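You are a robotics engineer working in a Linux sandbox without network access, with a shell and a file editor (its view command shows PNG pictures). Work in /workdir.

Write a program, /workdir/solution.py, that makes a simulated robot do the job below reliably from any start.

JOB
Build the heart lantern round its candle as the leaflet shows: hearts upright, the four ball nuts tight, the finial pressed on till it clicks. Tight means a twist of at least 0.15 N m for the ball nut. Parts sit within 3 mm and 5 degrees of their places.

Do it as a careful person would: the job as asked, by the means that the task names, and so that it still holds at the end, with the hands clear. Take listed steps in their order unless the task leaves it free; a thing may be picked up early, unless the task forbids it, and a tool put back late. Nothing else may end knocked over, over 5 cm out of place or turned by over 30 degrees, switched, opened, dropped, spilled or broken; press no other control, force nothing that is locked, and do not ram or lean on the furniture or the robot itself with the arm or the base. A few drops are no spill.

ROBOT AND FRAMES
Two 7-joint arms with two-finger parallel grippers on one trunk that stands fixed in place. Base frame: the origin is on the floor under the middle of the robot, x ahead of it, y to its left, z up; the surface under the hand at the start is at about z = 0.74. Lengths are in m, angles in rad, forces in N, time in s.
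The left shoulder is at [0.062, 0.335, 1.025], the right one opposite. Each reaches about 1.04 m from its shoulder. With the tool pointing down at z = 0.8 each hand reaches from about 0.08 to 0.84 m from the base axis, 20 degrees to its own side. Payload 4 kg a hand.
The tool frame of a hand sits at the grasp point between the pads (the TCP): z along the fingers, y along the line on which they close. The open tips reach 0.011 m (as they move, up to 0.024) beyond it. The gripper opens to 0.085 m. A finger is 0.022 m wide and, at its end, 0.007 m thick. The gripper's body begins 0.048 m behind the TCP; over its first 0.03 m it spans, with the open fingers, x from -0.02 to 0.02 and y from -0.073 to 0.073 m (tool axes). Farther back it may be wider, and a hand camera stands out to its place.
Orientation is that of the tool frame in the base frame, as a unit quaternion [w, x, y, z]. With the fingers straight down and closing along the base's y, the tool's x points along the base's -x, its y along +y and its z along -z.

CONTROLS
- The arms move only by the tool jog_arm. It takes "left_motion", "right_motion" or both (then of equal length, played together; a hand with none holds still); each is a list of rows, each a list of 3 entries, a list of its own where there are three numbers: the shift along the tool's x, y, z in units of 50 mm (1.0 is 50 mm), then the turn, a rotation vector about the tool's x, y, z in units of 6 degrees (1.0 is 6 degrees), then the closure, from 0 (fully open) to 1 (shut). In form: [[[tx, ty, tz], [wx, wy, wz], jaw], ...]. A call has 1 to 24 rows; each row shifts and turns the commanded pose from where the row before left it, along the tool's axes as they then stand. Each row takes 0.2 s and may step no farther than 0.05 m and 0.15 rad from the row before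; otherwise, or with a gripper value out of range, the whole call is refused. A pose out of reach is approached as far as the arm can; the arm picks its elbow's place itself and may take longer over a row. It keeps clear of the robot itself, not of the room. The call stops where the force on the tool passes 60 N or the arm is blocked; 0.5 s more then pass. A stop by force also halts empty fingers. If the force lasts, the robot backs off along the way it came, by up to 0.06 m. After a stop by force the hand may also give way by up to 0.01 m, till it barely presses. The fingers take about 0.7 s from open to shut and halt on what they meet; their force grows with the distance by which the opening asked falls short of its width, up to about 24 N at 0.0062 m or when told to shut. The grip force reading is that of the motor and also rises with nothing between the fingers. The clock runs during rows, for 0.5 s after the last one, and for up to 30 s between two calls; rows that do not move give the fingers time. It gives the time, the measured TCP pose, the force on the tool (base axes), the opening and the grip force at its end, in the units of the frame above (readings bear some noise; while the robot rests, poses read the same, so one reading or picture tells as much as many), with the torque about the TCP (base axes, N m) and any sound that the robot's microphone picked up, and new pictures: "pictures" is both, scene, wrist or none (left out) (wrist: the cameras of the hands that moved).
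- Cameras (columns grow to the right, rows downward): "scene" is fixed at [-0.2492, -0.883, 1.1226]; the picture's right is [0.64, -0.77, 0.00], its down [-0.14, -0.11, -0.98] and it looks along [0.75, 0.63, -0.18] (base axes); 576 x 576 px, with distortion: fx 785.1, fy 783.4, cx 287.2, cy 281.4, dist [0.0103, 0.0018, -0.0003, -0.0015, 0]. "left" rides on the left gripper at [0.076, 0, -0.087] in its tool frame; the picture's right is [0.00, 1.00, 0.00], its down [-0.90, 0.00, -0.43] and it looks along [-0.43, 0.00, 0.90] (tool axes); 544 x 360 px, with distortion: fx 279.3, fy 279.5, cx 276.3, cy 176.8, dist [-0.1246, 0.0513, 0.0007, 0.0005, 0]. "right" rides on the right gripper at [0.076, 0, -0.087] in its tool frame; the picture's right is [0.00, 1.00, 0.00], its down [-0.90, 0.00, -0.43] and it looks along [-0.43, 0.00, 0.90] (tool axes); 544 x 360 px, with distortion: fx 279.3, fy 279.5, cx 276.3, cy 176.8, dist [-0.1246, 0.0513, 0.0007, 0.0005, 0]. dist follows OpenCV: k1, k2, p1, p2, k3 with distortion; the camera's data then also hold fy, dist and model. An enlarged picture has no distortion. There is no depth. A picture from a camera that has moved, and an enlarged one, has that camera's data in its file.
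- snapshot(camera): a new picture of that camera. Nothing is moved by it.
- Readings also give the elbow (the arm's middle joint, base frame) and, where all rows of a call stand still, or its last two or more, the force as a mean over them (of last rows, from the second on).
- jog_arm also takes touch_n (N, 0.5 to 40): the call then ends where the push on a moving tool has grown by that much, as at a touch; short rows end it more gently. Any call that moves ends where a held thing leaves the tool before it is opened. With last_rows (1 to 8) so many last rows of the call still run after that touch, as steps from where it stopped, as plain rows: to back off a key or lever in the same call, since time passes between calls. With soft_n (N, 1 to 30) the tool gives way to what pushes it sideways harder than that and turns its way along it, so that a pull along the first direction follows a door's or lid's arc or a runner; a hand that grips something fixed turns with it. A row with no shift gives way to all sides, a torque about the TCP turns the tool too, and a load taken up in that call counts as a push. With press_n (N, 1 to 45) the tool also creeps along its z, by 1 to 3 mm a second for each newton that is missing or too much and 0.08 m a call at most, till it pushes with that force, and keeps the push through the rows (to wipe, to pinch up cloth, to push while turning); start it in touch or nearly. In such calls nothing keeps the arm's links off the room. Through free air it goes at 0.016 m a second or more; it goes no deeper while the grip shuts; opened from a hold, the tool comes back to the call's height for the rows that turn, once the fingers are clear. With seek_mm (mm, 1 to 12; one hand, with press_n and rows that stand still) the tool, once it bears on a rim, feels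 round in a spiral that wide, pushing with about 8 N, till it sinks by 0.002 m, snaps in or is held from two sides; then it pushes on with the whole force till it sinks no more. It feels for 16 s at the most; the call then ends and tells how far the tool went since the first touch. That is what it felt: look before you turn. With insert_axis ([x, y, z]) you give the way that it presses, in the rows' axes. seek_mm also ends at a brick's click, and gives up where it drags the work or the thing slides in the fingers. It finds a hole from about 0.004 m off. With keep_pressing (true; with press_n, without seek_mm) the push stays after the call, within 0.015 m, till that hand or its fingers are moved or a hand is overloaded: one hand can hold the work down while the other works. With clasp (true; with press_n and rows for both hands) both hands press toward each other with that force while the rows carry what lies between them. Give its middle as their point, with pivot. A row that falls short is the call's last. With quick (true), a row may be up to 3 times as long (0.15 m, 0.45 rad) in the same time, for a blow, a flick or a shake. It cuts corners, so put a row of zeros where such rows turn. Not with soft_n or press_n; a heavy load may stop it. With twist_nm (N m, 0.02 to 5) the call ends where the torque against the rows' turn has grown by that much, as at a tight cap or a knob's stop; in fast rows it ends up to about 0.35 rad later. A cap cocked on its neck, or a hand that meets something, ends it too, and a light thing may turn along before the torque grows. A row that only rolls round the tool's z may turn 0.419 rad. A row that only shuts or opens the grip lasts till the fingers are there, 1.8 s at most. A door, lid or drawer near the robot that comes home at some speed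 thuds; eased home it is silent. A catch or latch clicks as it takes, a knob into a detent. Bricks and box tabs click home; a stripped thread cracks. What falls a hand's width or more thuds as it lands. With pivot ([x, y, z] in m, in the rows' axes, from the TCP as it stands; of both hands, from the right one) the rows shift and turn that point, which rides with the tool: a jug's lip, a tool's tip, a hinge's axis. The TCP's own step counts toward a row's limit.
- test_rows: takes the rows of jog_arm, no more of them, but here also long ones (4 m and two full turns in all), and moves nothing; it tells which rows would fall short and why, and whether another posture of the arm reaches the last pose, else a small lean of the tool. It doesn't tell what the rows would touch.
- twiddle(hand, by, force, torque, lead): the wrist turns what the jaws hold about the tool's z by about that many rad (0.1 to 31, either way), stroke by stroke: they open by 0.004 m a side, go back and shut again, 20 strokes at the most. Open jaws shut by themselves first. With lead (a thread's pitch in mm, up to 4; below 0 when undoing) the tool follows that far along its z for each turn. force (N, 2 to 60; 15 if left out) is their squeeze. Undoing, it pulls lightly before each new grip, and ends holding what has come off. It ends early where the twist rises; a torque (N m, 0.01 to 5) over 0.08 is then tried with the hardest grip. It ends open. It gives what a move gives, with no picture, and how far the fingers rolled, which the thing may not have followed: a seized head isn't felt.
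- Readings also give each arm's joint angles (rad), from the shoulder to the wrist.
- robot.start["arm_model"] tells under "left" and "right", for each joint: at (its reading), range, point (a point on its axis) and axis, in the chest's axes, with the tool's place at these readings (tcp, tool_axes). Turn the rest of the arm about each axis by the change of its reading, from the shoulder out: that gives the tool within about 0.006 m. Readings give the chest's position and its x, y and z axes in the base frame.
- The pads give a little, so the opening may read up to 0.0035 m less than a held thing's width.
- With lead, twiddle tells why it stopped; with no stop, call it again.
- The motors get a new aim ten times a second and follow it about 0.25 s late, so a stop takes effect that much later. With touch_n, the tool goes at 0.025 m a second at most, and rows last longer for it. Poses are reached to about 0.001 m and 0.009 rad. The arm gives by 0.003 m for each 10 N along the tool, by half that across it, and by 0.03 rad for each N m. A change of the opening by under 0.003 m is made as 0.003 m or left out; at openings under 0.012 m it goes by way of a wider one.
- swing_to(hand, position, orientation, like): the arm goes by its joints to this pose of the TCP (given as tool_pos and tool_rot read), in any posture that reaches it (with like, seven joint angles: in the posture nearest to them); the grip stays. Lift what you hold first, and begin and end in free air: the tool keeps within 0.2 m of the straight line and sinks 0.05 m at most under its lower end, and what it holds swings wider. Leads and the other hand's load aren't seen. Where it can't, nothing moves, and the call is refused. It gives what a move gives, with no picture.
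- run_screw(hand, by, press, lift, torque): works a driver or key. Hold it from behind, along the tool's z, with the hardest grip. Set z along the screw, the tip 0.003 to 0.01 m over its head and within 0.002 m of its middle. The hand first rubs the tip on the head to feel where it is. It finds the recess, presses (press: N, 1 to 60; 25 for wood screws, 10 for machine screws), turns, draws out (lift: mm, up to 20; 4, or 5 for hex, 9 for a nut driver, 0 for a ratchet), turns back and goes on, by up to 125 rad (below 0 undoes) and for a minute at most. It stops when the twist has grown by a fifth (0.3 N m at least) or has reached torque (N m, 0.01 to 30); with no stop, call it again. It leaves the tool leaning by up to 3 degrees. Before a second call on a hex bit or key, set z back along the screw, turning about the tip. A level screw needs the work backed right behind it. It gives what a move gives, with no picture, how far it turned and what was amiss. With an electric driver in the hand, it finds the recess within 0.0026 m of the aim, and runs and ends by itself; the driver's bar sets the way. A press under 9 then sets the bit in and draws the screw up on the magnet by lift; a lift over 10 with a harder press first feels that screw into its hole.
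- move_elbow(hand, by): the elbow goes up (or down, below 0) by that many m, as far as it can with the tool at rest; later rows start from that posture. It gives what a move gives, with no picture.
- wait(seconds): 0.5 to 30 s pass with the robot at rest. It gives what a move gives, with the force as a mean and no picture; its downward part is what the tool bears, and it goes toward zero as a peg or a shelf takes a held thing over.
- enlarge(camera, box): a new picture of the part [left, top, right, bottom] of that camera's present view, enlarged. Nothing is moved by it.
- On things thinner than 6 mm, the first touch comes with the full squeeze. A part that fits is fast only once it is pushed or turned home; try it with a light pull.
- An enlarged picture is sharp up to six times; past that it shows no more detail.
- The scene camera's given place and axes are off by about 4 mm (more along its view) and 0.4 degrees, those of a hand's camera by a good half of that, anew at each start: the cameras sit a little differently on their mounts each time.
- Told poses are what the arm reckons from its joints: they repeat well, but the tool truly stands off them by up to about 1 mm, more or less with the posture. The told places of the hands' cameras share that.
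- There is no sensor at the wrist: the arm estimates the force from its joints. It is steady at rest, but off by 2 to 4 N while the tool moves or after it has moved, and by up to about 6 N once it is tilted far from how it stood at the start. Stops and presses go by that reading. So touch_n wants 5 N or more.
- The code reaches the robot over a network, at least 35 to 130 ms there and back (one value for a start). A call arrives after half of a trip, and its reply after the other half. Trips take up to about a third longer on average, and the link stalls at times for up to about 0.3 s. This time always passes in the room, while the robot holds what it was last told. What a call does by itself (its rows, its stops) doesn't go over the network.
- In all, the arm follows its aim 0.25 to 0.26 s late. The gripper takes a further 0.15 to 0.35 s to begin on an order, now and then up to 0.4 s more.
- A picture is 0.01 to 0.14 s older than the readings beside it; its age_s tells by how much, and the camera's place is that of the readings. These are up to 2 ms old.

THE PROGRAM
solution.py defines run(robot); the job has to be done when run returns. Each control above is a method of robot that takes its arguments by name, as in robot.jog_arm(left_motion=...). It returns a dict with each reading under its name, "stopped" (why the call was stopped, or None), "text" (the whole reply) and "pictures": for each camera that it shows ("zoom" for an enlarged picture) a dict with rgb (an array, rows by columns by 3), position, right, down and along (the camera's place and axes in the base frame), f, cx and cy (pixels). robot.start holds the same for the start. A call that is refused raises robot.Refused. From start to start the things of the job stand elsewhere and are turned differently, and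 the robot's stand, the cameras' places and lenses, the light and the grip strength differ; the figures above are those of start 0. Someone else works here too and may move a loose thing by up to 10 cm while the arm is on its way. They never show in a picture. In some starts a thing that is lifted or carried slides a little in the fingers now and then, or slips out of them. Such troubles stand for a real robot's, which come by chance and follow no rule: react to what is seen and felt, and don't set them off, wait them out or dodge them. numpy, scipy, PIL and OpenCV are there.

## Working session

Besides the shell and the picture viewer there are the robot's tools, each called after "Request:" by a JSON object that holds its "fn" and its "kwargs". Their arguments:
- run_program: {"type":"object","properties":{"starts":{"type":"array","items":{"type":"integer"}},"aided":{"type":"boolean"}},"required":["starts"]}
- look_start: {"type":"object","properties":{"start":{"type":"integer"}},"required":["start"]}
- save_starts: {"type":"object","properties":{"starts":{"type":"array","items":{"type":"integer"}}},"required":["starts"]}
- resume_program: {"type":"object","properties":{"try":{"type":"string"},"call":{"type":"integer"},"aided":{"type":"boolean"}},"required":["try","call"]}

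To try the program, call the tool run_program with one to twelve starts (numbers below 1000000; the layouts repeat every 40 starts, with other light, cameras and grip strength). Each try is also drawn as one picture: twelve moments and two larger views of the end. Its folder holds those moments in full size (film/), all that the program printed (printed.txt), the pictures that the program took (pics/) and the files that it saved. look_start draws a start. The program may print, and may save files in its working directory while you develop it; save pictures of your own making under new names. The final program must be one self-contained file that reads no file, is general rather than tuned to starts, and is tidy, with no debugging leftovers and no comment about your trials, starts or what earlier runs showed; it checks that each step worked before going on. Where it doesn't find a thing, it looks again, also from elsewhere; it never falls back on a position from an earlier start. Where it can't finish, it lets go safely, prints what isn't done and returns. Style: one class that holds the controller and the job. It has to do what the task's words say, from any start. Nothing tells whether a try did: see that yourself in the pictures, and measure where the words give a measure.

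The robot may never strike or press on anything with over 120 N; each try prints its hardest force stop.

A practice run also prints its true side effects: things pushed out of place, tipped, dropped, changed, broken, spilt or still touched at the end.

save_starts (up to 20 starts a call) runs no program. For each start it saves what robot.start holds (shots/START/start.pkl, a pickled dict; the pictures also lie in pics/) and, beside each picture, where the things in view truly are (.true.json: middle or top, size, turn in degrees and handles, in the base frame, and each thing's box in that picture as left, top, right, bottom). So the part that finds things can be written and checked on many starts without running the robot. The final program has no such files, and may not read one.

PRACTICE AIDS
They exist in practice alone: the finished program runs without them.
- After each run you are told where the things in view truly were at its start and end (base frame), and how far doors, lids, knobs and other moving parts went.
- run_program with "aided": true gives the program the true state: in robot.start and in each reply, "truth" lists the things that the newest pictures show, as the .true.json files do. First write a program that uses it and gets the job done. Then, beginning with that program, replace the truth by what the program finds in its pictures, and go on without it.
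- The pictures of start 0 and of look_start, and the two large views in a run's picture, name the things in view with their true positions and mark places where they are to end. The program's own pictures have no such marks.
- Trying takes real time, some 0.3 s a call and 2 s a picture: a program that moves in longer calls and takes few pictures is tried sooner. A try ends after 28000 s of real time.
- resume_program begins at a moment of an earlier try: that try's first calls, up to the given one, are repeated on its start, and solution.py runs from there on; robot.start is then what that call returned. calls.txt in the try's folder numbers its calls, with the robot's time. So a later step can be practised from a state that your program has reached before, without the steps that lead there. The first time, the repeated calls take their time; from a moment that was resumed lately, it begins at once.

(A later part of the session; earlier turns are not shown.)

```bash
cd /workdir && ls && wc -l src/*.py
```

```text
__pycache__
build.py
ck.py
ckpt
core0.py
dev.py
e1.py
e2.py
e3.py
ed.py
final_043.py
homes.npy
ik.py
lantern.py
lantern_old.py
lib0.py
mock.py
mock2.py
mont.py
o1.txt
o2.txt
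p1.py
panelcases.pkl
pics
racks.npy
runs
shots
solution.py
src
src_038
src_042
src_old
start0
sv.py
t1.py
t10.py
t11.py
t12.py
t13.py
t14.py
t15.py
t16.py
t17.py
t18.py
t2.py
t20.py
t21.py
t22.py
t23.py
t24.py
t25.py
t26.py
t27.py
t28.py
t29.py
t3.py
t30.py
t31.py
t32.py
t33.py
t34.py
t35.py
t36.py
t37.py
t38.py
t39.py
t4.py
t40.py
t41.py
t42.py
t43.py
t44.py
t45.py
t46.py
t47.py
t48.py
t49.py
t4b.py
t5.py
t50.py
t51.py
t6.py
t7.py
t8.py
t9.py
v
vis0.py
x_a.py
x_b.py
x_c.py
x_d.py
x_e.py
x_f.py
x_g.py
x_h.py
x_r.py
x_s.py
x_survey.py
x_w.py
   232 src/10_head.py
   173 src/20_kit.py
   270 src/30_motion.py
   246 src/40_vision.py
   272 src/50_find.py
   211 src/60_handle.py
   208 src/70_job.py
   143 src/75_panel.py
   185 src/80_top.py
    74 src/90_run.py
  2014 total
```

```bash
cd /workdir && cat src/10_head.py src/20_kit.py src/30_motion.py
```

```text
"""Builds the heart lantern round its candle, step by step as the leaflet shows."""

from itertools import product
from types import SimpleNamespace

import cv2
import numpy as np
from scipy.ndimage import distance_transform_edt, grey_erosion, map_coordinates
from scipy.optimize import differential_evolution, least_squares
from scipy.spatial.transform import Rotation

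MM = 0.001
DEG = np.pi / 180
UP = np.array([0.0, 0.0, 1.0])
TABLE = 0.74
HANDS = ("left", "right")
OTHER = {"left": "right", "right": "left"}
ALL_ROUND = np.arange(24) * np.pi / 12
QUARTERS = np.arange(4) * np.pi / 2


# ---------------------------------------------------------------- geometry

def turn(vector):
    return cv2.Rodrigues(np.array(vector, float))[0]


def turn_of(matrix):
    return Rotation.from_matrix(matrix[:3, :3]).as_rotvec()


def frame(place=(0, 0, 0), rotation=None, yaw=0.0):
    pose = np.eye(4)
    pose[:3, :3] = turn(yaw * UP) if rotation is None else rotation
    pose[:3, 3] = place
    return pose


def inverse(pose):
    return frame(-pose[:3, :3].T @ pose[:3, 3], pose[:3, :3].T)


def apply(pose, points):
    return np.asarray(points) @ pose[:3, :3].T + pose[:3, 3]


def raised(pose, height):
    return frame(height * UP) @ pose


def backed(pose, way):
    """A tool pose drawn back along the fingers."""
    return pose @ frame(-way * UP)


def yaw_of(pose):
    return np.arctan2(pose[1, 0], pose[0, 0])


def tilt_of(pose):
    return np.arccos(np.clip(pose[2, 2], -1, 1))


def wrap(angle, period=2 * np.pi):
    return (angle + period / 2) % period - period / 2


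def apart(a, b):
    """Level distance between two poses."""
    return np.linalg.norm(a[:2, 3] - b[:2, 3])


def gap(a, b):
    """The distance and the angle between two poses."""
    return np.linalg.norm(a[:3, 3] - b[:3, 3]), np.linalg.norm(turn_of(inverse(a) @ b))


def blend(a, b, part):
    """The pose that lies part of the way from a to b."""
    change = inverse(a) @ b
    return a @ frame(part * change[:3, 3], turn(part * turn_of(change)))


def align(a, b):
    """The smallest rotation that turns direction a into direction b."""
    axis = np.cross(a, b)
    size = np.linalg.norm(axis)
    return turn(axis / max(size, 1e-12) * np.arctan2(size, np.dot(a, b)))


def downward(place, yaw=0.0, pitch=0.0):
    """A tool pose with the fingers down; a positive pitch lowers the camera's side."""
    return frame(place, turn(yaw * UP) @ turn([0, np.pi - pitch, 0]))


def disc(radius, z=0.0, x=0.0, y=0.0, count=48):
    angle = np.arange(count) * 2 * np.pi / count
    return np.column_stack([x + radius * np.cos(angle), y + radius * np.sin(angle),
                            np.full(count, z)]) * MM


def drum(radius, height):
    """A cylinder with chamfered rims."""
    return np.vstack([disc(radius - 1), disc(radius, 1), disc(radius, height - 1), disc(radius - 1, height)])


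def corners(xs, ys, zs):
    return lattice(xs, ys, zs) * MM


def square(half, z=0.0, x=0.0, y=0.0):
    return corners((x - half, x + half), (y - half, y + half), (z,))


def ball(radius, count=500):
    z = (2 * np.arange(count) + 1) / count - 1
    angle, ring = np.arange(count) * np.pi * (3 - 5 ** 0.5), np.sqrt(1 - z * z)
    return np.column_stack([ring * np.cos(angle), ring * np.sin(angle), z]) * radius * MM


def block(xs, ys, zs, rounding=0.0):
    """A solid between these bounds (mm), its upright edges rounded: (middle, half size, rounding)."""
    low, high = np.sort([xs, ys, zs], axis=1).T * MM
    return (low + high) / 2, (high - low) / 2, rounding * MM


def pillar(half, zs, rounded=False):
    return block((-half, half), (-half, half), zs, half if rounded else 0.0)


def filling(solid, spacing=0.009):
    """Points all over a solid's surface."""
    middle, half, rounding = solid
    points = lattice(*[np.linspace(-h, h, int(2 * h / spacing) + 2) for h in half])
    points = points[(abs(points) > half - 1e-9).any(1)]
    if rounding:
        points[:, :2] *= rounding / np.maximum(np.hypot(*points[:, :2].T), rounding)[:, None]
    return points + middle


def distance(points, pose, solid):
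    """Signed distance of points from a solid that stands at pose."""
    middle, half, rounding = solid
    out = abs(apply(inverse(pose), points) - middle) - half
    flat = out[..., :2] + rounding
    side = np.linalg.norm(np.maximum(flat, 0), axis=-1) + np.minimum(flat.max(-1), 0) - rounding
    return (np.hypot(np.maximum(side, 0), np.maximum(out[..., 2], 0))
            + np.minimum(np.maximum(side, out[..., 2]), 0))


def shadowed(eye, points, pose, solid, margin):
    """Which points a solid hides from the eye."""
    middle, half, _ = solid
    start = apply(inverse(pose), eye) - middle
    ray = apply(inverse(pose), points) - middle - start + 1e-12
    a, b = (-half - margin - start) / ray, (half + margin - start) / ray
    enter, leave = np.minimum(a, b).max(-1), np.maximum(a, b).min(-1)
    return (enter < leave) & (leave > 0) & (enter < 1 - 3 * margin / np.linalg.norm(ray, axis=-1))


def span(reach, step):
    """Steps from -reach to reach."""
    return np.arange(-round(reach / step), round(reach / step) + 1) * step


def lattice(*axes):
    """All points with their coordinates from these ranges."""
    return np.stack(np.meshgrid(*axes, indexing="ij"), -1).reshape(-1, len(axes))


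def steepest(layers):
    """The gradient, as a complex number, of whichever layer changes the most at each place."""
    slopes = np.array([np.gradient(layer, axis=0) + 1j * np.gradient(layer, axis=1) for layer in layers])
    return np.take_along_axis(slopes, abs(slopes).argmax(0)[None], 0)[0]


def trace(clouds, flats, spacing):
    """Points and short tangents along the joint outline of convex clouds; flats are their images."""
    rings = [cv2.convexHull(np.float32(flat), returnPoints=False)[:, 0] for flat in flats]
    rings = [np.r_[ring, ring[0]] for ring in rings]
    points, tangents = [], []
    for cloud, flat, ring in zip(clouds, flats, rings):
        run = np.r_[0, np.cumsum(np.linalg.norm(np.diff(flat[ring], axis=0), axis=1))]
        count = int(np.clip(run[-1] / spacing, 12, 600))
        along = (np.arange(count) + 0.5) / count * run[-1]
        here, ahead, behind = (
            np.column_stack([np.interp((along + offset) % run[-1], run, values)
                             for values in np.hstack([cloud, flat])[ring].T]) for offset in (0, 0.3, -0.3))
        free = np.ones(count, bool)
        for other, hull in zip(flats, rings):
            if other is not flat:
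                side, way = np.diff(other[hull], axis=0), here[:, None, 3:] - other[hull[:-1]]
                free &= (side[:, 0] * way[..., 1] < side[:, 1] * way[..., 0]).any(1)
        points.append(here[free, :3])
        tangents.append((ahead - behind)[free, :3])
    return np.vstack(points), np.vstack(tangents)


# ---------------------------------------------------------------- the gripper

OPENING = 0.0853
CAMERA = frame([0.0757, 0, -0.0866], turn([0, -25.5 * DEG, 0]) @ turn(90 * DEG * UP))


def tip_reach(width):
    """How far the fingertips reach beyond the TCP at this opening."""
    return np.sqrt(0.0575 ** 2 - (width / 2 - 0.0057) ** 2) - 0.033


def hand_solids(width):
    """The fingers, palm, cameras and wrist, in the tool frame."""
    pad, tip = width / 2 / MM, tip_reach(width) / MM
    knuckle = 64 + 10 * width / OPENING
    solids = [block((-21, 21), (-43, 43), (-103, -48)), pillar(39, (-220, -103), True),
              block((-56, -32), (-18, 18), (-121, -82)), block((30, 100), (-14, 14), (-125, -86)),
              block((30, 82), (-47, 47), (-173, -148)), pillar(47, (-350, -220), True)]
    for side in (-1, 1):
        for half, inner, outer, zs in ((11, pad, pad + 7.5, (tip - 38, tip)),
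                                       (11, pad + 7, pad + 14, (tip - 38, tip - 6)),
                                       (20, max(pad - 4, 1), pad + 14, (tip - 68, tip - 38)),
                                       (14, pad, min(pad + 36, knuckle), (tip - 62, tip - 38)),
                                       (14, 35, knuckle, (-98, tip - 62))):
            solids.append(block((-half, half), (side * inner, side * outer), zs))
    return solids


def pinch(height, width, yaw, pitch):
    """The tool pose, from a round thing's middle, that takes it there with the fingertips clear of the ground."""
    room, slope = height - 1.5 * MM, abs(np.sin(pitch))
    inset = min(0.011, 0.4 * room / max(slope, 0.01))
    depth = min((room - inset * slope) / np.cos(pitch), 0.0055)
    return downward([0, 0, 0], yaw, pitch) @ frame([np.sign(pitch) * (inset - 0.011), 0, depth - tip_reach(width)])

# ---------------------------------------------------------------- the kit (mm)
# A part's origin is the middle of its foot; a nut's is the middle of its ball, and the
# finial's lies between its lobes. A post's grooves face its +x and +y, a panel's front its -y.

CORNERS = [(-55, -55), (55, -55), (55, 55), (-55, 55)]
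PANELS = ("red panel", "pink panel")
PANEL = [block((-50.5, 50.5), (-2, 2), (0, 128))]
SOLIDS = {
    "leaflet": [block((-3, 40), (-215, 215), (0, 303))],
    "post rack": [block((-140, 140), (-115, 115), (0, 15))],
    "panel rack": [block((-150, 150), (-125, 125), (0, 30))],
    "base": [pillar(72, (0, 18))],
    "cup": [pillar(27, (0, 29), True)],
    "candle": [pillar(20, (0, 70), True), pillar(5, (70, 89), True)],
    "post": [pillar(5, (0, 12)), pillar(9, (12, 141)), pillar(3, (141, 156), True)],
    "red panel": PANEL,
    "pink panel": PANEL,
    "roof": [pillar(72, (0, 8)), pillar(34, (8, 14)), pillar(20, (14, 34))],
    "nut": [pillar(12, (-9, 12), True)],
    "finial": [block((-18, 18), (-7, 7), (-20, 8)), pillar(8, (-30, -20), True),
               pillar(3, (-39, -30), True)],
}

# Outlines to be found in pictures: (clouds of points whose convex hulls make up the shape, colour,
# +1 where the inside has more of that colour, -1 where it has less, 0 where either may be).
LOBE = np.vstack([ball(1) * [8.7, 7, 11.6] @ turn([0, -25.5 * DEG, 0]) + [0.0082, 0, -0.0033], -0.0244 * UP])
FINIAL = [LOBE, LOBE * [-1, 1, 1], np.vstack([disc(8, -30), disc(8, -27), disc(4, -24)]),
          np.vstack([disc(4, -24), disc(4, -14)])]
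LEAN = turn([0, 31 * DEG, 0])
POST_TOP = [corners(xs, ys, (141,)) for xs, ys in (((-9, 9), (-9, -2.6)), ((-9, -2.6), (-8.9, 9)),
                                                   ((-3, 4), (-3, 4)), ((2.6, 9), (2.6, 9)))]
PANEL_OUTLINE = ([([corners((-50.5, 50.5), (-2, 2), (6, 128))], "red", 1)]
                 + [([corners((x,), (-2, 2), (6, 128))], "red", 0) for x in (-50.5, 50.5)])
PANEL_ENDS = {side: [([corners((side * 50.5, side * 20), (-2, 2), (6, 128))], "red", 1),
                     ([corners((side * 50.5,), (-1.2, 1.2), (6,))], "red", 0),
                     ([corners((side * 50.5,), (-1.2, 1.2), (128,))], "any", 0)] for side in (-1, 1)}
OUTLINES = {
    "table": [([corners((0, 40), (-300, 300), (0,))], "white", 1)],
    "leaflet": [([corners((0, 60), (-210, 210), (0,)) @ LEAN], "white", 1)],
    "post rack": [([corners((-140, 140), (-115, 115), (15,))], "warm", 1)],
    "panel rack": [([corners((-150, 150), (-125, 125), (30,))], "warm", 1)],
    "base": [([square(72, 18)], "white", 1), ([disc(27.6, 18)], "white", -1)]
    + [([square(5.3, 18, x, y)], "white", -1) for x, y in CORNERS],
    "roof": [([square(72, 8)], "white", 1), ([corners((-72, 72), (-72, 72), (0, 8))], "any", 0),
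             ([disc(3.2, 34)], "white", -1)] + [([disc(3.6, 8, x, y)], "white", -1) for x, y in CORNERS],
    "cup": [([disc(26, 29)], "any", 0), ([disc(22, 29)], "any", 0), ([drum(27, 29)], "any", 0)],
    "candle": [([disc(19, 70)], "any", 0), ([drum(20, 70)], "any", 0)],
    "post": [(POST_TOP, "any", 0), ([corners((-9, 9), (-9, 9), (12, 141))], "any", 0)],
    "red panel": PANEL_OUTLINE,
    "pink panel": PANEL_OUTLINE,
    "stud": [([np.vstack([disc(3), disc(3, 5.5), disc(2, 7)])], "warm", 1)],
    "nut": [([ball(11.7)], "red", 1)],
    "finial": [(FINIAL, "red", 1)],
}

# Things that may fall over: how high their middle then lies, how far it is from their foot, and their outlines.
LYING = {"post": (9, 76.5), "candle": (20, 35), "red panel": (2, 64), "pink panel": (2, 64)}
FALLEN = {
    "post": [([corners((-9, 9), (-9, 9), (12, 141)), corners((-5, 5), (-5, 5), (0, 13)),
               np.vstack([disc(3, 140), disc(3, 156)])], "any", 0)],
    "candle": [([drum(20, 70), np.vstack([disc(2, 69), disc(4.5, 77), disc(1, 89)])], "any", 0)],
    **dict.fromkeys(PANELS, [([corners((-50.5, 50.5), (-2, 2), (0, 128))], "red", 1)]),
}

# Points near a panel's rim at which the fingertips may take it, and how wide they come.
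RIM = [(x, z) for x in np.linspace(-32, 32, 5) for z in np.linspace(18, 110, 6) if abs(x) == 32 or abs(z - 64) == 46]
RIM_OPENING = 0.034

NUT_HOLDS = [pinch(0.009, 0.024, yaw, 0) for yaw in ALL_ROUND]

# Points inside the hearts of the panels.
HEART = np.array([(x, 0, z) for x, z in ((-11, 6), (-7, 8), (-12, 1), (-6, 3), (-6, -4), (0, 0), (0, -5), (0, -10),
                                         (6, -4), (6, 3), (12, 1), (7, 8), (11, 6))]) * MM
HEARTS = {"red panel": 2 * HEART + 0.073 * UP,
          "pink panel": np.vstack([HEART + np.array([x, 0, z]) * MM for x, z in ((-17, 99), (17, 70), (-17, 41))])}

# How things rest on a level surface, the yaws (degrees) to try, and the least match that counts.
STANCES = {"leaflet": frame(rotation=LEAN), "nut": frame([0, 0, 0.009]),
           "finial": frame([0, 0, 0.007], turn([92.3 * DEG, 0, 0]))}
YAWS = {"leaflet": range(-24, 25, 2), "post rack": range(-30, 31, 2), "panel rack": range(-30, 31, 2),
        "base": range(-45, 45, 3), "roof": range(-45, 45, 3), "finial": range(0, 360, 10)}
MATCH = {"table": 0.15, "leaflet": 0.2, "post rack": 0.45, "panel rack": 0.45, "cup": 0.4}
UPRIGHT_YAWS = {"candle": (0,), "post": range(0, 90, 10), **dict.fromkeys(PANELS, range(0, 180, 3))}
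PLAY = {"cup": (3, 3, 0, 0, 0, 0), "candle": (3, 3, 0, 0, 0, 0), "nut": (3, 3, 0, 0, 0, 0),
        "finial": (3, 3, 0, 0, 0, 6), "post": (3, 3, 0, 0, 0, 2), "red panel": (2, 2, 0, 0, 0, 1),
        "pink panel": (2, 2, 0, 0, 0, 1)}
GIRTHS = {"base": 46.7, "cup": 54, "candle": 40, "post": 18, "red panel": 4, "pink panel": 4, "roof": 39, "nut": 24,
          "finial": (35.2, 14, 46.7)}
# How far a thing may swing (degrees), shift and sink in the fingers.
SLIDES = {"nut": (0, 3, 6), "red panel": (13, 1.2, 38), "pink panel": (13, 1.2, 38)}
COLOURS = {"white": [(0, 0.3, 0.7)], "warm": [(1, 0, -1)], "red": [(1, -1.6, 0.6)], "any": np.eye(3)}


def tipped(tilt):
    """The pose of a nut that lies on its side, its hole toward +x."""
    return frame([0, 0, 0.0113], turn([0, -tilt, 0]))


def middle_of(kind, pose):
    """The frame halfway along the body of a post, the candle or a panel."""
    return pose @ frame(LYING[kind][1] * MM * UP)


def lying(kind, slope=0.0):
    """The pose of a fallen thing with its middle over the origin and its top toward -y."""
    height, middle = np.array(LYING[kind]) * MM
< truncated lines 340-376 >
...s pose in its frame."""
    return np.broadcast_to(GIRTHS[kind], 3)[abs(hold[:3, 1]).argmax()] * MM


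def opening(kind, hold):
    """How wide the fingers have to be on their way to a hold."""
    aside = abs(hold[1, 3]) if kind in PANELS else 0
    return girth(kind, hold) + max(0.017, 2 * aside + 0.007)


def settled(kind, hold):
    """The hold as it is once a thing with flat faces has come to lie between the pads."""
    if kind not in ("post", "red panel", "pink panel"):
        return hold
    grip = inverse(hold)
    normal = grip[:3, abs(grip[1, :3]).argmax()]
    grip = frame(rotation=align(normal, [0, np.sign(normal[1]), 0])) @ grip
    return inverse(frame([0, -grip[1, 3], 0]) @ grip)


class Trouble(Exception):
    """A step didn't work out."""


class Slip(Trouble):
    """A thing came out of the fingers."""


class Stuck(Trouble):
    """A step didn't work out, and another try wouldn't help."""

class LanternBuilder:
    """The controller and the job."""

    def __init__(self, robot):
        self.robot = robot
        self.reading = dict(robot.start)
        self.bias = {hand: np.zeros(3) for hand in HANDS}
        self.aim = {hand: self.tool(hand) for hand in HANDS}
        self.jaw = {hand: 0.0 for hand in HANDS}
        self.mount = {hand: np.eye(4) for hand in HANDS}
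        self.seen = dict(self.aim)
        self.held = {hand: None for hand in HANDS}
        self.things = []
        self.fixtures = []
        self.shunned = []
        self.wall = np.inf
        self.done = []
        self.sounds = ""
        self.chest = frame(self.reading["chest position"], np.array(self.reading["chest axes"]).T)
        model = self.reading["arm_model"]
        self.shoulder = {hand: apply(self.chest, model[hand]["point"][1]) for hand in HANDS}
        chain = np.array(model["left"]["point"][1::2] + [model["left"]["tcp"]])
        self.links = np.linalg.norm(np.diff(chain, axis=0), axis=1)

    # ------------------------------------------------------------ readings

    def call(self, control, **arguments):
        reply = getattr(self.robot, control)(**arguments)
        self.reading.update(reply)
        self.sounds += reply.get("heard") or ""
        return reply

    def tool(self, hand):
        w, x, y, z = self.reading[hand + "_tool_rot"]
        return frame(self.reading[hand + "_tool_pos"] + self.bias[hand], Rotation.from_quat([x, y, z, w]).as_matrix())

    def width(self, hand):
        return self.reading[hand + "_grip_width"]

    def force(self, hand):
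        return np.array(self.reading[hand + "_contact_force"])

    # ------------------------------------------------------------ reach and room

    def stretch(self, hand, pose):
        """From the shoulder to the wrist."""
        return apply(pose, -self.links[2] * UP) - self.shoulder[hand]

    def posture(self, hand, pose):
        """The joint angles that reach a pose with the elbow up."""
        upper, fore = self.links[:2]
        way = self.stretch(hand, pose)
        length = np.clip(np.linalg.norm(way), upper - fore + MM, upper + fore - MM)
        heading = np.arctan2(way[1], way[0])
        bend = np.arccos((length ** 2 - upper ** 2 - fore ** 2) / (2 * upper * fore))
        lift = (np.arctan2(np.hypot(*way[:2]), way[2])
                - np.arccos((upper ** 2 + length ** 2 - fore ** 2) / (2 * upper * length)))
        wrist = (turn(heading * UP) @ turn([0, lift + bend, 0])).T @ pose[:3, :3]
        side = 1 if hand == "left" else -1
        return np.array([-side * heading, lift, 0, bend, side * np.arctan2(wrist[1, 2], wrist[0, 2]),
                         tilt_of(wrist), side * np.arctan2(-wrist[2, 1], wrist[2, 0])])

    def kinematics(self, hand, joints):
        """The tool pose, the elbow and the Jacobian at these joint angles."""
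        model, pose, points, axes = self.reading["arm_model"][hand], self.chest, [], []
        for point, axis, change in zip(np.array(model["point"]), np.array(model["axis"]), joints - model["at"]):
            points.append(apply(pose, point))
            axes.append(pose[:3, :3] @ axis)
            pose = pose @ frame(point, turn(change * axis)) @ frame(-point)
        pose = pose @ frame(model["tcp"], np.array(model["tool_axes"]).T)
        return pose, points[3], np.vstack([np.cross(axes, pose[:3, 3] - points).T, np.transpose(axes)])

    def elbow_room(self, joints, path):
        """How near the left elbow comes to the wall, as the arm follows a path with the least motion of its joints."""
        least = np.inf
        for goal in np.repeat(path, 4, axis=0):
            pose, elbow, jacobian = self.kinematics("left", joints)
            miss = np.r_[(goal - pose)[:3, 3], turn_of(goal @ inverse(pose))]
            step = jacobian.T @ np.linalg.solve(jacobian @ jacobian.T + 4e-4 * np.eye(6), miss)
            joints, least = joints + step / max(1, 6 * abs(step).max()), min(least, self.wall - elbow[1])
        return least

    def slack(self, hand, pose):
        """How much farther the wrist could reach."""
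        return self.links[:2].sum() - 0.011 - np.linalg.norm(self.stretch(hand, pose))

    def reaches(self, hand, pose):
        wrist = backed(pose, self.links[2])
        if self.slack(hand, pose) < 0 or wrist[0, 3] < 0.15 or apart(wrist, frame(self.shoulder[OTHER[hand]])) < 0.17:
            return False
        joints = abs(self.posture(hand, pose))
        return joints[3] < 2.3 and joints[4] < 2.0 and 0.3 < joints[5] < 1.9 and joints[6] < 2.65

    def strain(self, hand, pose):
        """How awkward a pose is for the wrist: rolled far, nearly straight, bent far, or near the wall or the trunk."""
        sway, bend, roll = abs(self.posture(hand, pose)[4:])
        least = min(bend, self.posture(hand, raised(pose, 0.08))[5] + 0.1)
        x, y, _ = backed(pose, self.links[2])[:3, 3]
        near = max(6 * (y - self.wall + 0.16), 3 * (0.25 - x))
        return 0.02 * roll + 0.5 * np.maximum([roll - 2.3, 0.55 - least, bend - 1.7, sway - 1.6, near], 0).sum()

    def leaned(self, hand, pose):
        """The pose with the wrist leant toward the shoulder, or set more upright, as far as the arm demands."""
        for _ in range(60):
            sway, bend = abs(self.posture(hand, pose)[4:6])
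            if self.slack(hand, pose) < 0:
                axis = np.cross(pose[:3, 2], pose[:3, 3] - self.shoulder[hand])
            elif (sway > 2.05 or not 0.28 < bend < 1.95) and tilt_of(pose) < 150 * DEG:
                axis = np.cross(pose[:3, 2], -UP)
            else:
                break
            pose = frame(pose[:3, 3], turn(axis / np.linalg.norm(axis) * DEG) @ pose[:3, :3])
        return pose

    def obstacles(self, without=()):
        """(pose, solid) of all that stands about."""
        skipped = [*without, *self.held.values()]
        return self.fixtures + [(thing.pose, solid) for thing in self.things
                                if not thing.lost and not any(thing is other for other in skipped)
                                for solid in SOLIDS[thing.kind]]

    def body(self, width, thing=None):
        """Points on the hand and on what it holds, also once that has slid down, in the tool frame."""
        points = [filling(solid) for solid in hand_solids(width)]
        if thing:
            points += [apply(raised(thing.grip, slide), skin(thing.kind)) for slide in (0, 0.02)]
        return np.vstack(points)

    def clearance(self, poses, body, without=(), enough=0.03):
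        """The least distance between a body at these poses and the things about."""
        points = np.vstack([apply(pose, body) for pose in poses])
        least = enough
        for pose, solid in self.obstacles(without):
            middle, size = apply(pose, solid[0]), abs(pose[:3, :3]) @ solid[1] + enough
            near = points[points[:, 2] < middle[2] + size[2]]
            near = near[(abs(near - middle) < size).all(1)]
            if len(near):
                least = min(least, distance(near, pose, solid).min())
        return least

    # ------------------------------------------------------------ moving

    def between(self, hand, start, goal, step):
        """Poses from start to goal; the wrist rolls the way that its joint allows."""
        def split(pose):
            lean = align(-UP, pose[:3, 2])
            return np.r_[pose[:3, 3], turn_of(lean), yaw_of(lean.T @ pose[:3, :3])]

        first, change = split(start), split(goal) - split(start)
        short = wrap(change[6])
        for roll in (short, short - np.copysign(2 * np.pi, short)):
            change[6] = roll
            count = int(max(np.linalg.norm(change[:3]) / step,
                            (np.linalg.norm(change[3:6]) + abs(roll)) / min(0.13, 6 * step))) + 1
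            path = [frame(p[:3], turn(p[3:6]) @ turn(p[6] * UP) @ np.diag([1, -1, -1]))
                    for p in first + np.outer(np.arange(1, count + 1) / count, change)]
            wrist = [self.reading[hand + "_joint angles"][6]]
            wrist += [self.posture(hand, pose)[6] for pose in path]
            if abs(short) < 0.1 or abs(np.unwrap(wrist)[-1]) < np.pi:
                break
        return path

    def follow(self, hand, path, rest=0, **options):
        """Runs through the poses; gives the last reply."""
        rows, first = [], self.aim[hand]
        last = first
        for pose in list(path) + [path[-1]] * rest:
            change = inverse(last) @ pose
            shift, spin = change[:3, 3], turn_of(change)
            parts = int(max(np.linalg.norm(shift) / 0.0495, np.linalg.norm(spin) / 0.148)) + 1
            rows += [[(turn(-spin * k / parts) @ shift / parts / 0.05).tolist(),
                      (spin / parts / (6 * DEG)).tolist(), self.jaw[hand]] for k in range(parts)]
            last = pose
        for row in range(0, len(rows), 24):
            reply = self.call("jog_arm", **{hand + "_motion": rows[row:row + 24]}, **options)
            if reply["stopped"]:
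                break
        if reply["stopped"]:
            way = last[:3, 3] - first[:3, 3]
            last = blend(first, last, (self.tool(hand) - first)[:3, 3] @ way / max(way @ way, 1e-9))
        self.aim[hand] = self.tool(hand) if "press_n" in options else last
        self.aim.update({side: self.tool(side) for side in HANDS if not self.arrived(side, self.aim[side])})
        self.check_hold(hand, reply)
        return reply

    def arrived(self, hand, pose):
        shift, spin = gap(pose, self.tool(hand))
        return shift < 0.008 and spin < 3 * DEG

    def check_hold(self, hand, reply):
        """Notices when the held thing has slipped from the fingers."""
        thing = self.held[hand]
        gone = self.width(hand) < MM or "left the tool" in (reply["stopped"] or "")
        if thing and gone and self.jaw[hand] == 1 and not thing.built:
            thing.pose, thing.lost, self.held[hand] = self.aim[hand] @ thing.grip, True, None
            raise Slip(f"the {thing.kind} slipped from the fingers")

    def move(self, hand, goal, step=0.03, rest=0, **options):
        return self.follow(hand, self.between(hand, self.aim[hand], goal, step), rest, **options)

    def route(self, hand, start, goal, body):
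        """Poses from over the start to over the goal, off the wall and at the lowest height that clears everything."""
        for height in np.arange(max(start[2, 3], goal[2, 3]), 1.2, 0.02):
            over = [raised(pose, height - pose[2, 3]) for pose in (start, goal)]
            across = [self.leaned(hand, pose) for pose in over[:1] + self.between(hand, *over, 0.04)]
            across = [frame([0, min(0, self.wall - 0.02 - apply(pose, body)[:, 1].max()), 0]) @ pose for pose in across]
            low = apart(start, goal) > 0.04 and min(apply(pose, body)[:, 2].min() for pose in across) < TABLE + 0.115
            if not low and self.clearance(across, body) > 0.016:
                return over, across[1:]
        raise Trouble(f"there is no free way for the {hand} hand")

    def raise_elbow(self, hand):
        """Rolling the tool swings the elbow out, toward the wall or the other arm."""
        aside = np.cross(self.stretch(hand, self.aim[hand]), UP)
        swung = abs((self.reading[hand + "_elbow"] - self.shoulder[hand]) @ aside) > 0.08 * np.linalg.norm(aside)
        if swung and self.posture(hand, self.aim[hand])[1] > 0.1:
            self.call("move_elbow", hand=hand, by=0.2)

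    def tuck_elbow(self, path):
        """Swings the left elbow inward till it will stay clear of the wall along a path."""
        aim = self.aim["left"]
        for _ in range(6):
            joints = np.array(self.reading["left_joint angles"])
            if self.elbow_room(joints, path) > 0.095:
                return
            swing = 0.35 * np.linalg.svd(self.kinematics("left", joints)[2])[2][-1]
            like = min(joints + swing, joints - swing, key=lambda like: self.kinematics("left", like)[1][1])
            self.check_hold("left", self.call(
                "swing_to", hand="left", position=(aim[:3, 3] - self.bias["left"]).tolist(), like=like.tolist(),
                orientation=np.roll(Rotation.from_matrix(aim[:3, :3]).as_quat(), 1).tolist()))

    def travel(self, hand, goal):
        """Up, across and down to the goal."""
        start, thing = self.aim[hand], self.held[hand]
        over, across = self.route(hand, start, goal, self.body(self.width(hand), thing))
        legs = [self.between(hand, start, over[0], 0.035), across, over[1:] + self.between(hand, over[1], goal, 0.03)]
        for k, leg in enumerate(legs):
            leg = [self.leaned(hand, pose) for pose in leg]
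            if abs(leg[-1] - self.aim[hand]).max() < 1e-6:
                continue
            if k and hand == "left":
                self.tuck_elbow(leg)
            if self.follow(hand, leg, rest=1)["stopped"]:
                raise Trouble(f"the {hand} hand was stopped on its way")
            self.raise_elbow(hand)
        if not self.arrived(hand, self.leaned(hand, goal)):
            raise Trouble(f"the {hand} hand didn't get to its place")

    def approach(self, hand, pose):
        """Goes as near to a pose as the wall and the things under it allow."""
        body = self.body(self.width(hand))
        pose = frame([0, min(0, self.wall - 0.025 - apply(pose, body)[:, 1].max()), 0]) @ pose
        while pose[2, 3] < 1.15 and self.clearance([self.leaned(hand, pose)], body) < 0.018:
            pose = raised(pose, 0.02)
        self.travel(hand, pose)

    def set_jaw(self, hand, width):
        """Opens or shuts the fingers; gives the opening that they come to."""
        self.jaw[hand] = float(np.clip(1 - width / OPENING, 0, 1))
        self.follow(hand, [self.aim[hand]])
        return self.width(hand)

    def use(self, hand):
        """Takes the other hand out of the way."""
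        self.park(OTHER[hand])

    def park(self, hand):
        self.travel(hand, downward([0.45, 1.15 * self.shoulder[hand][1], 1.08], np.pi))
```

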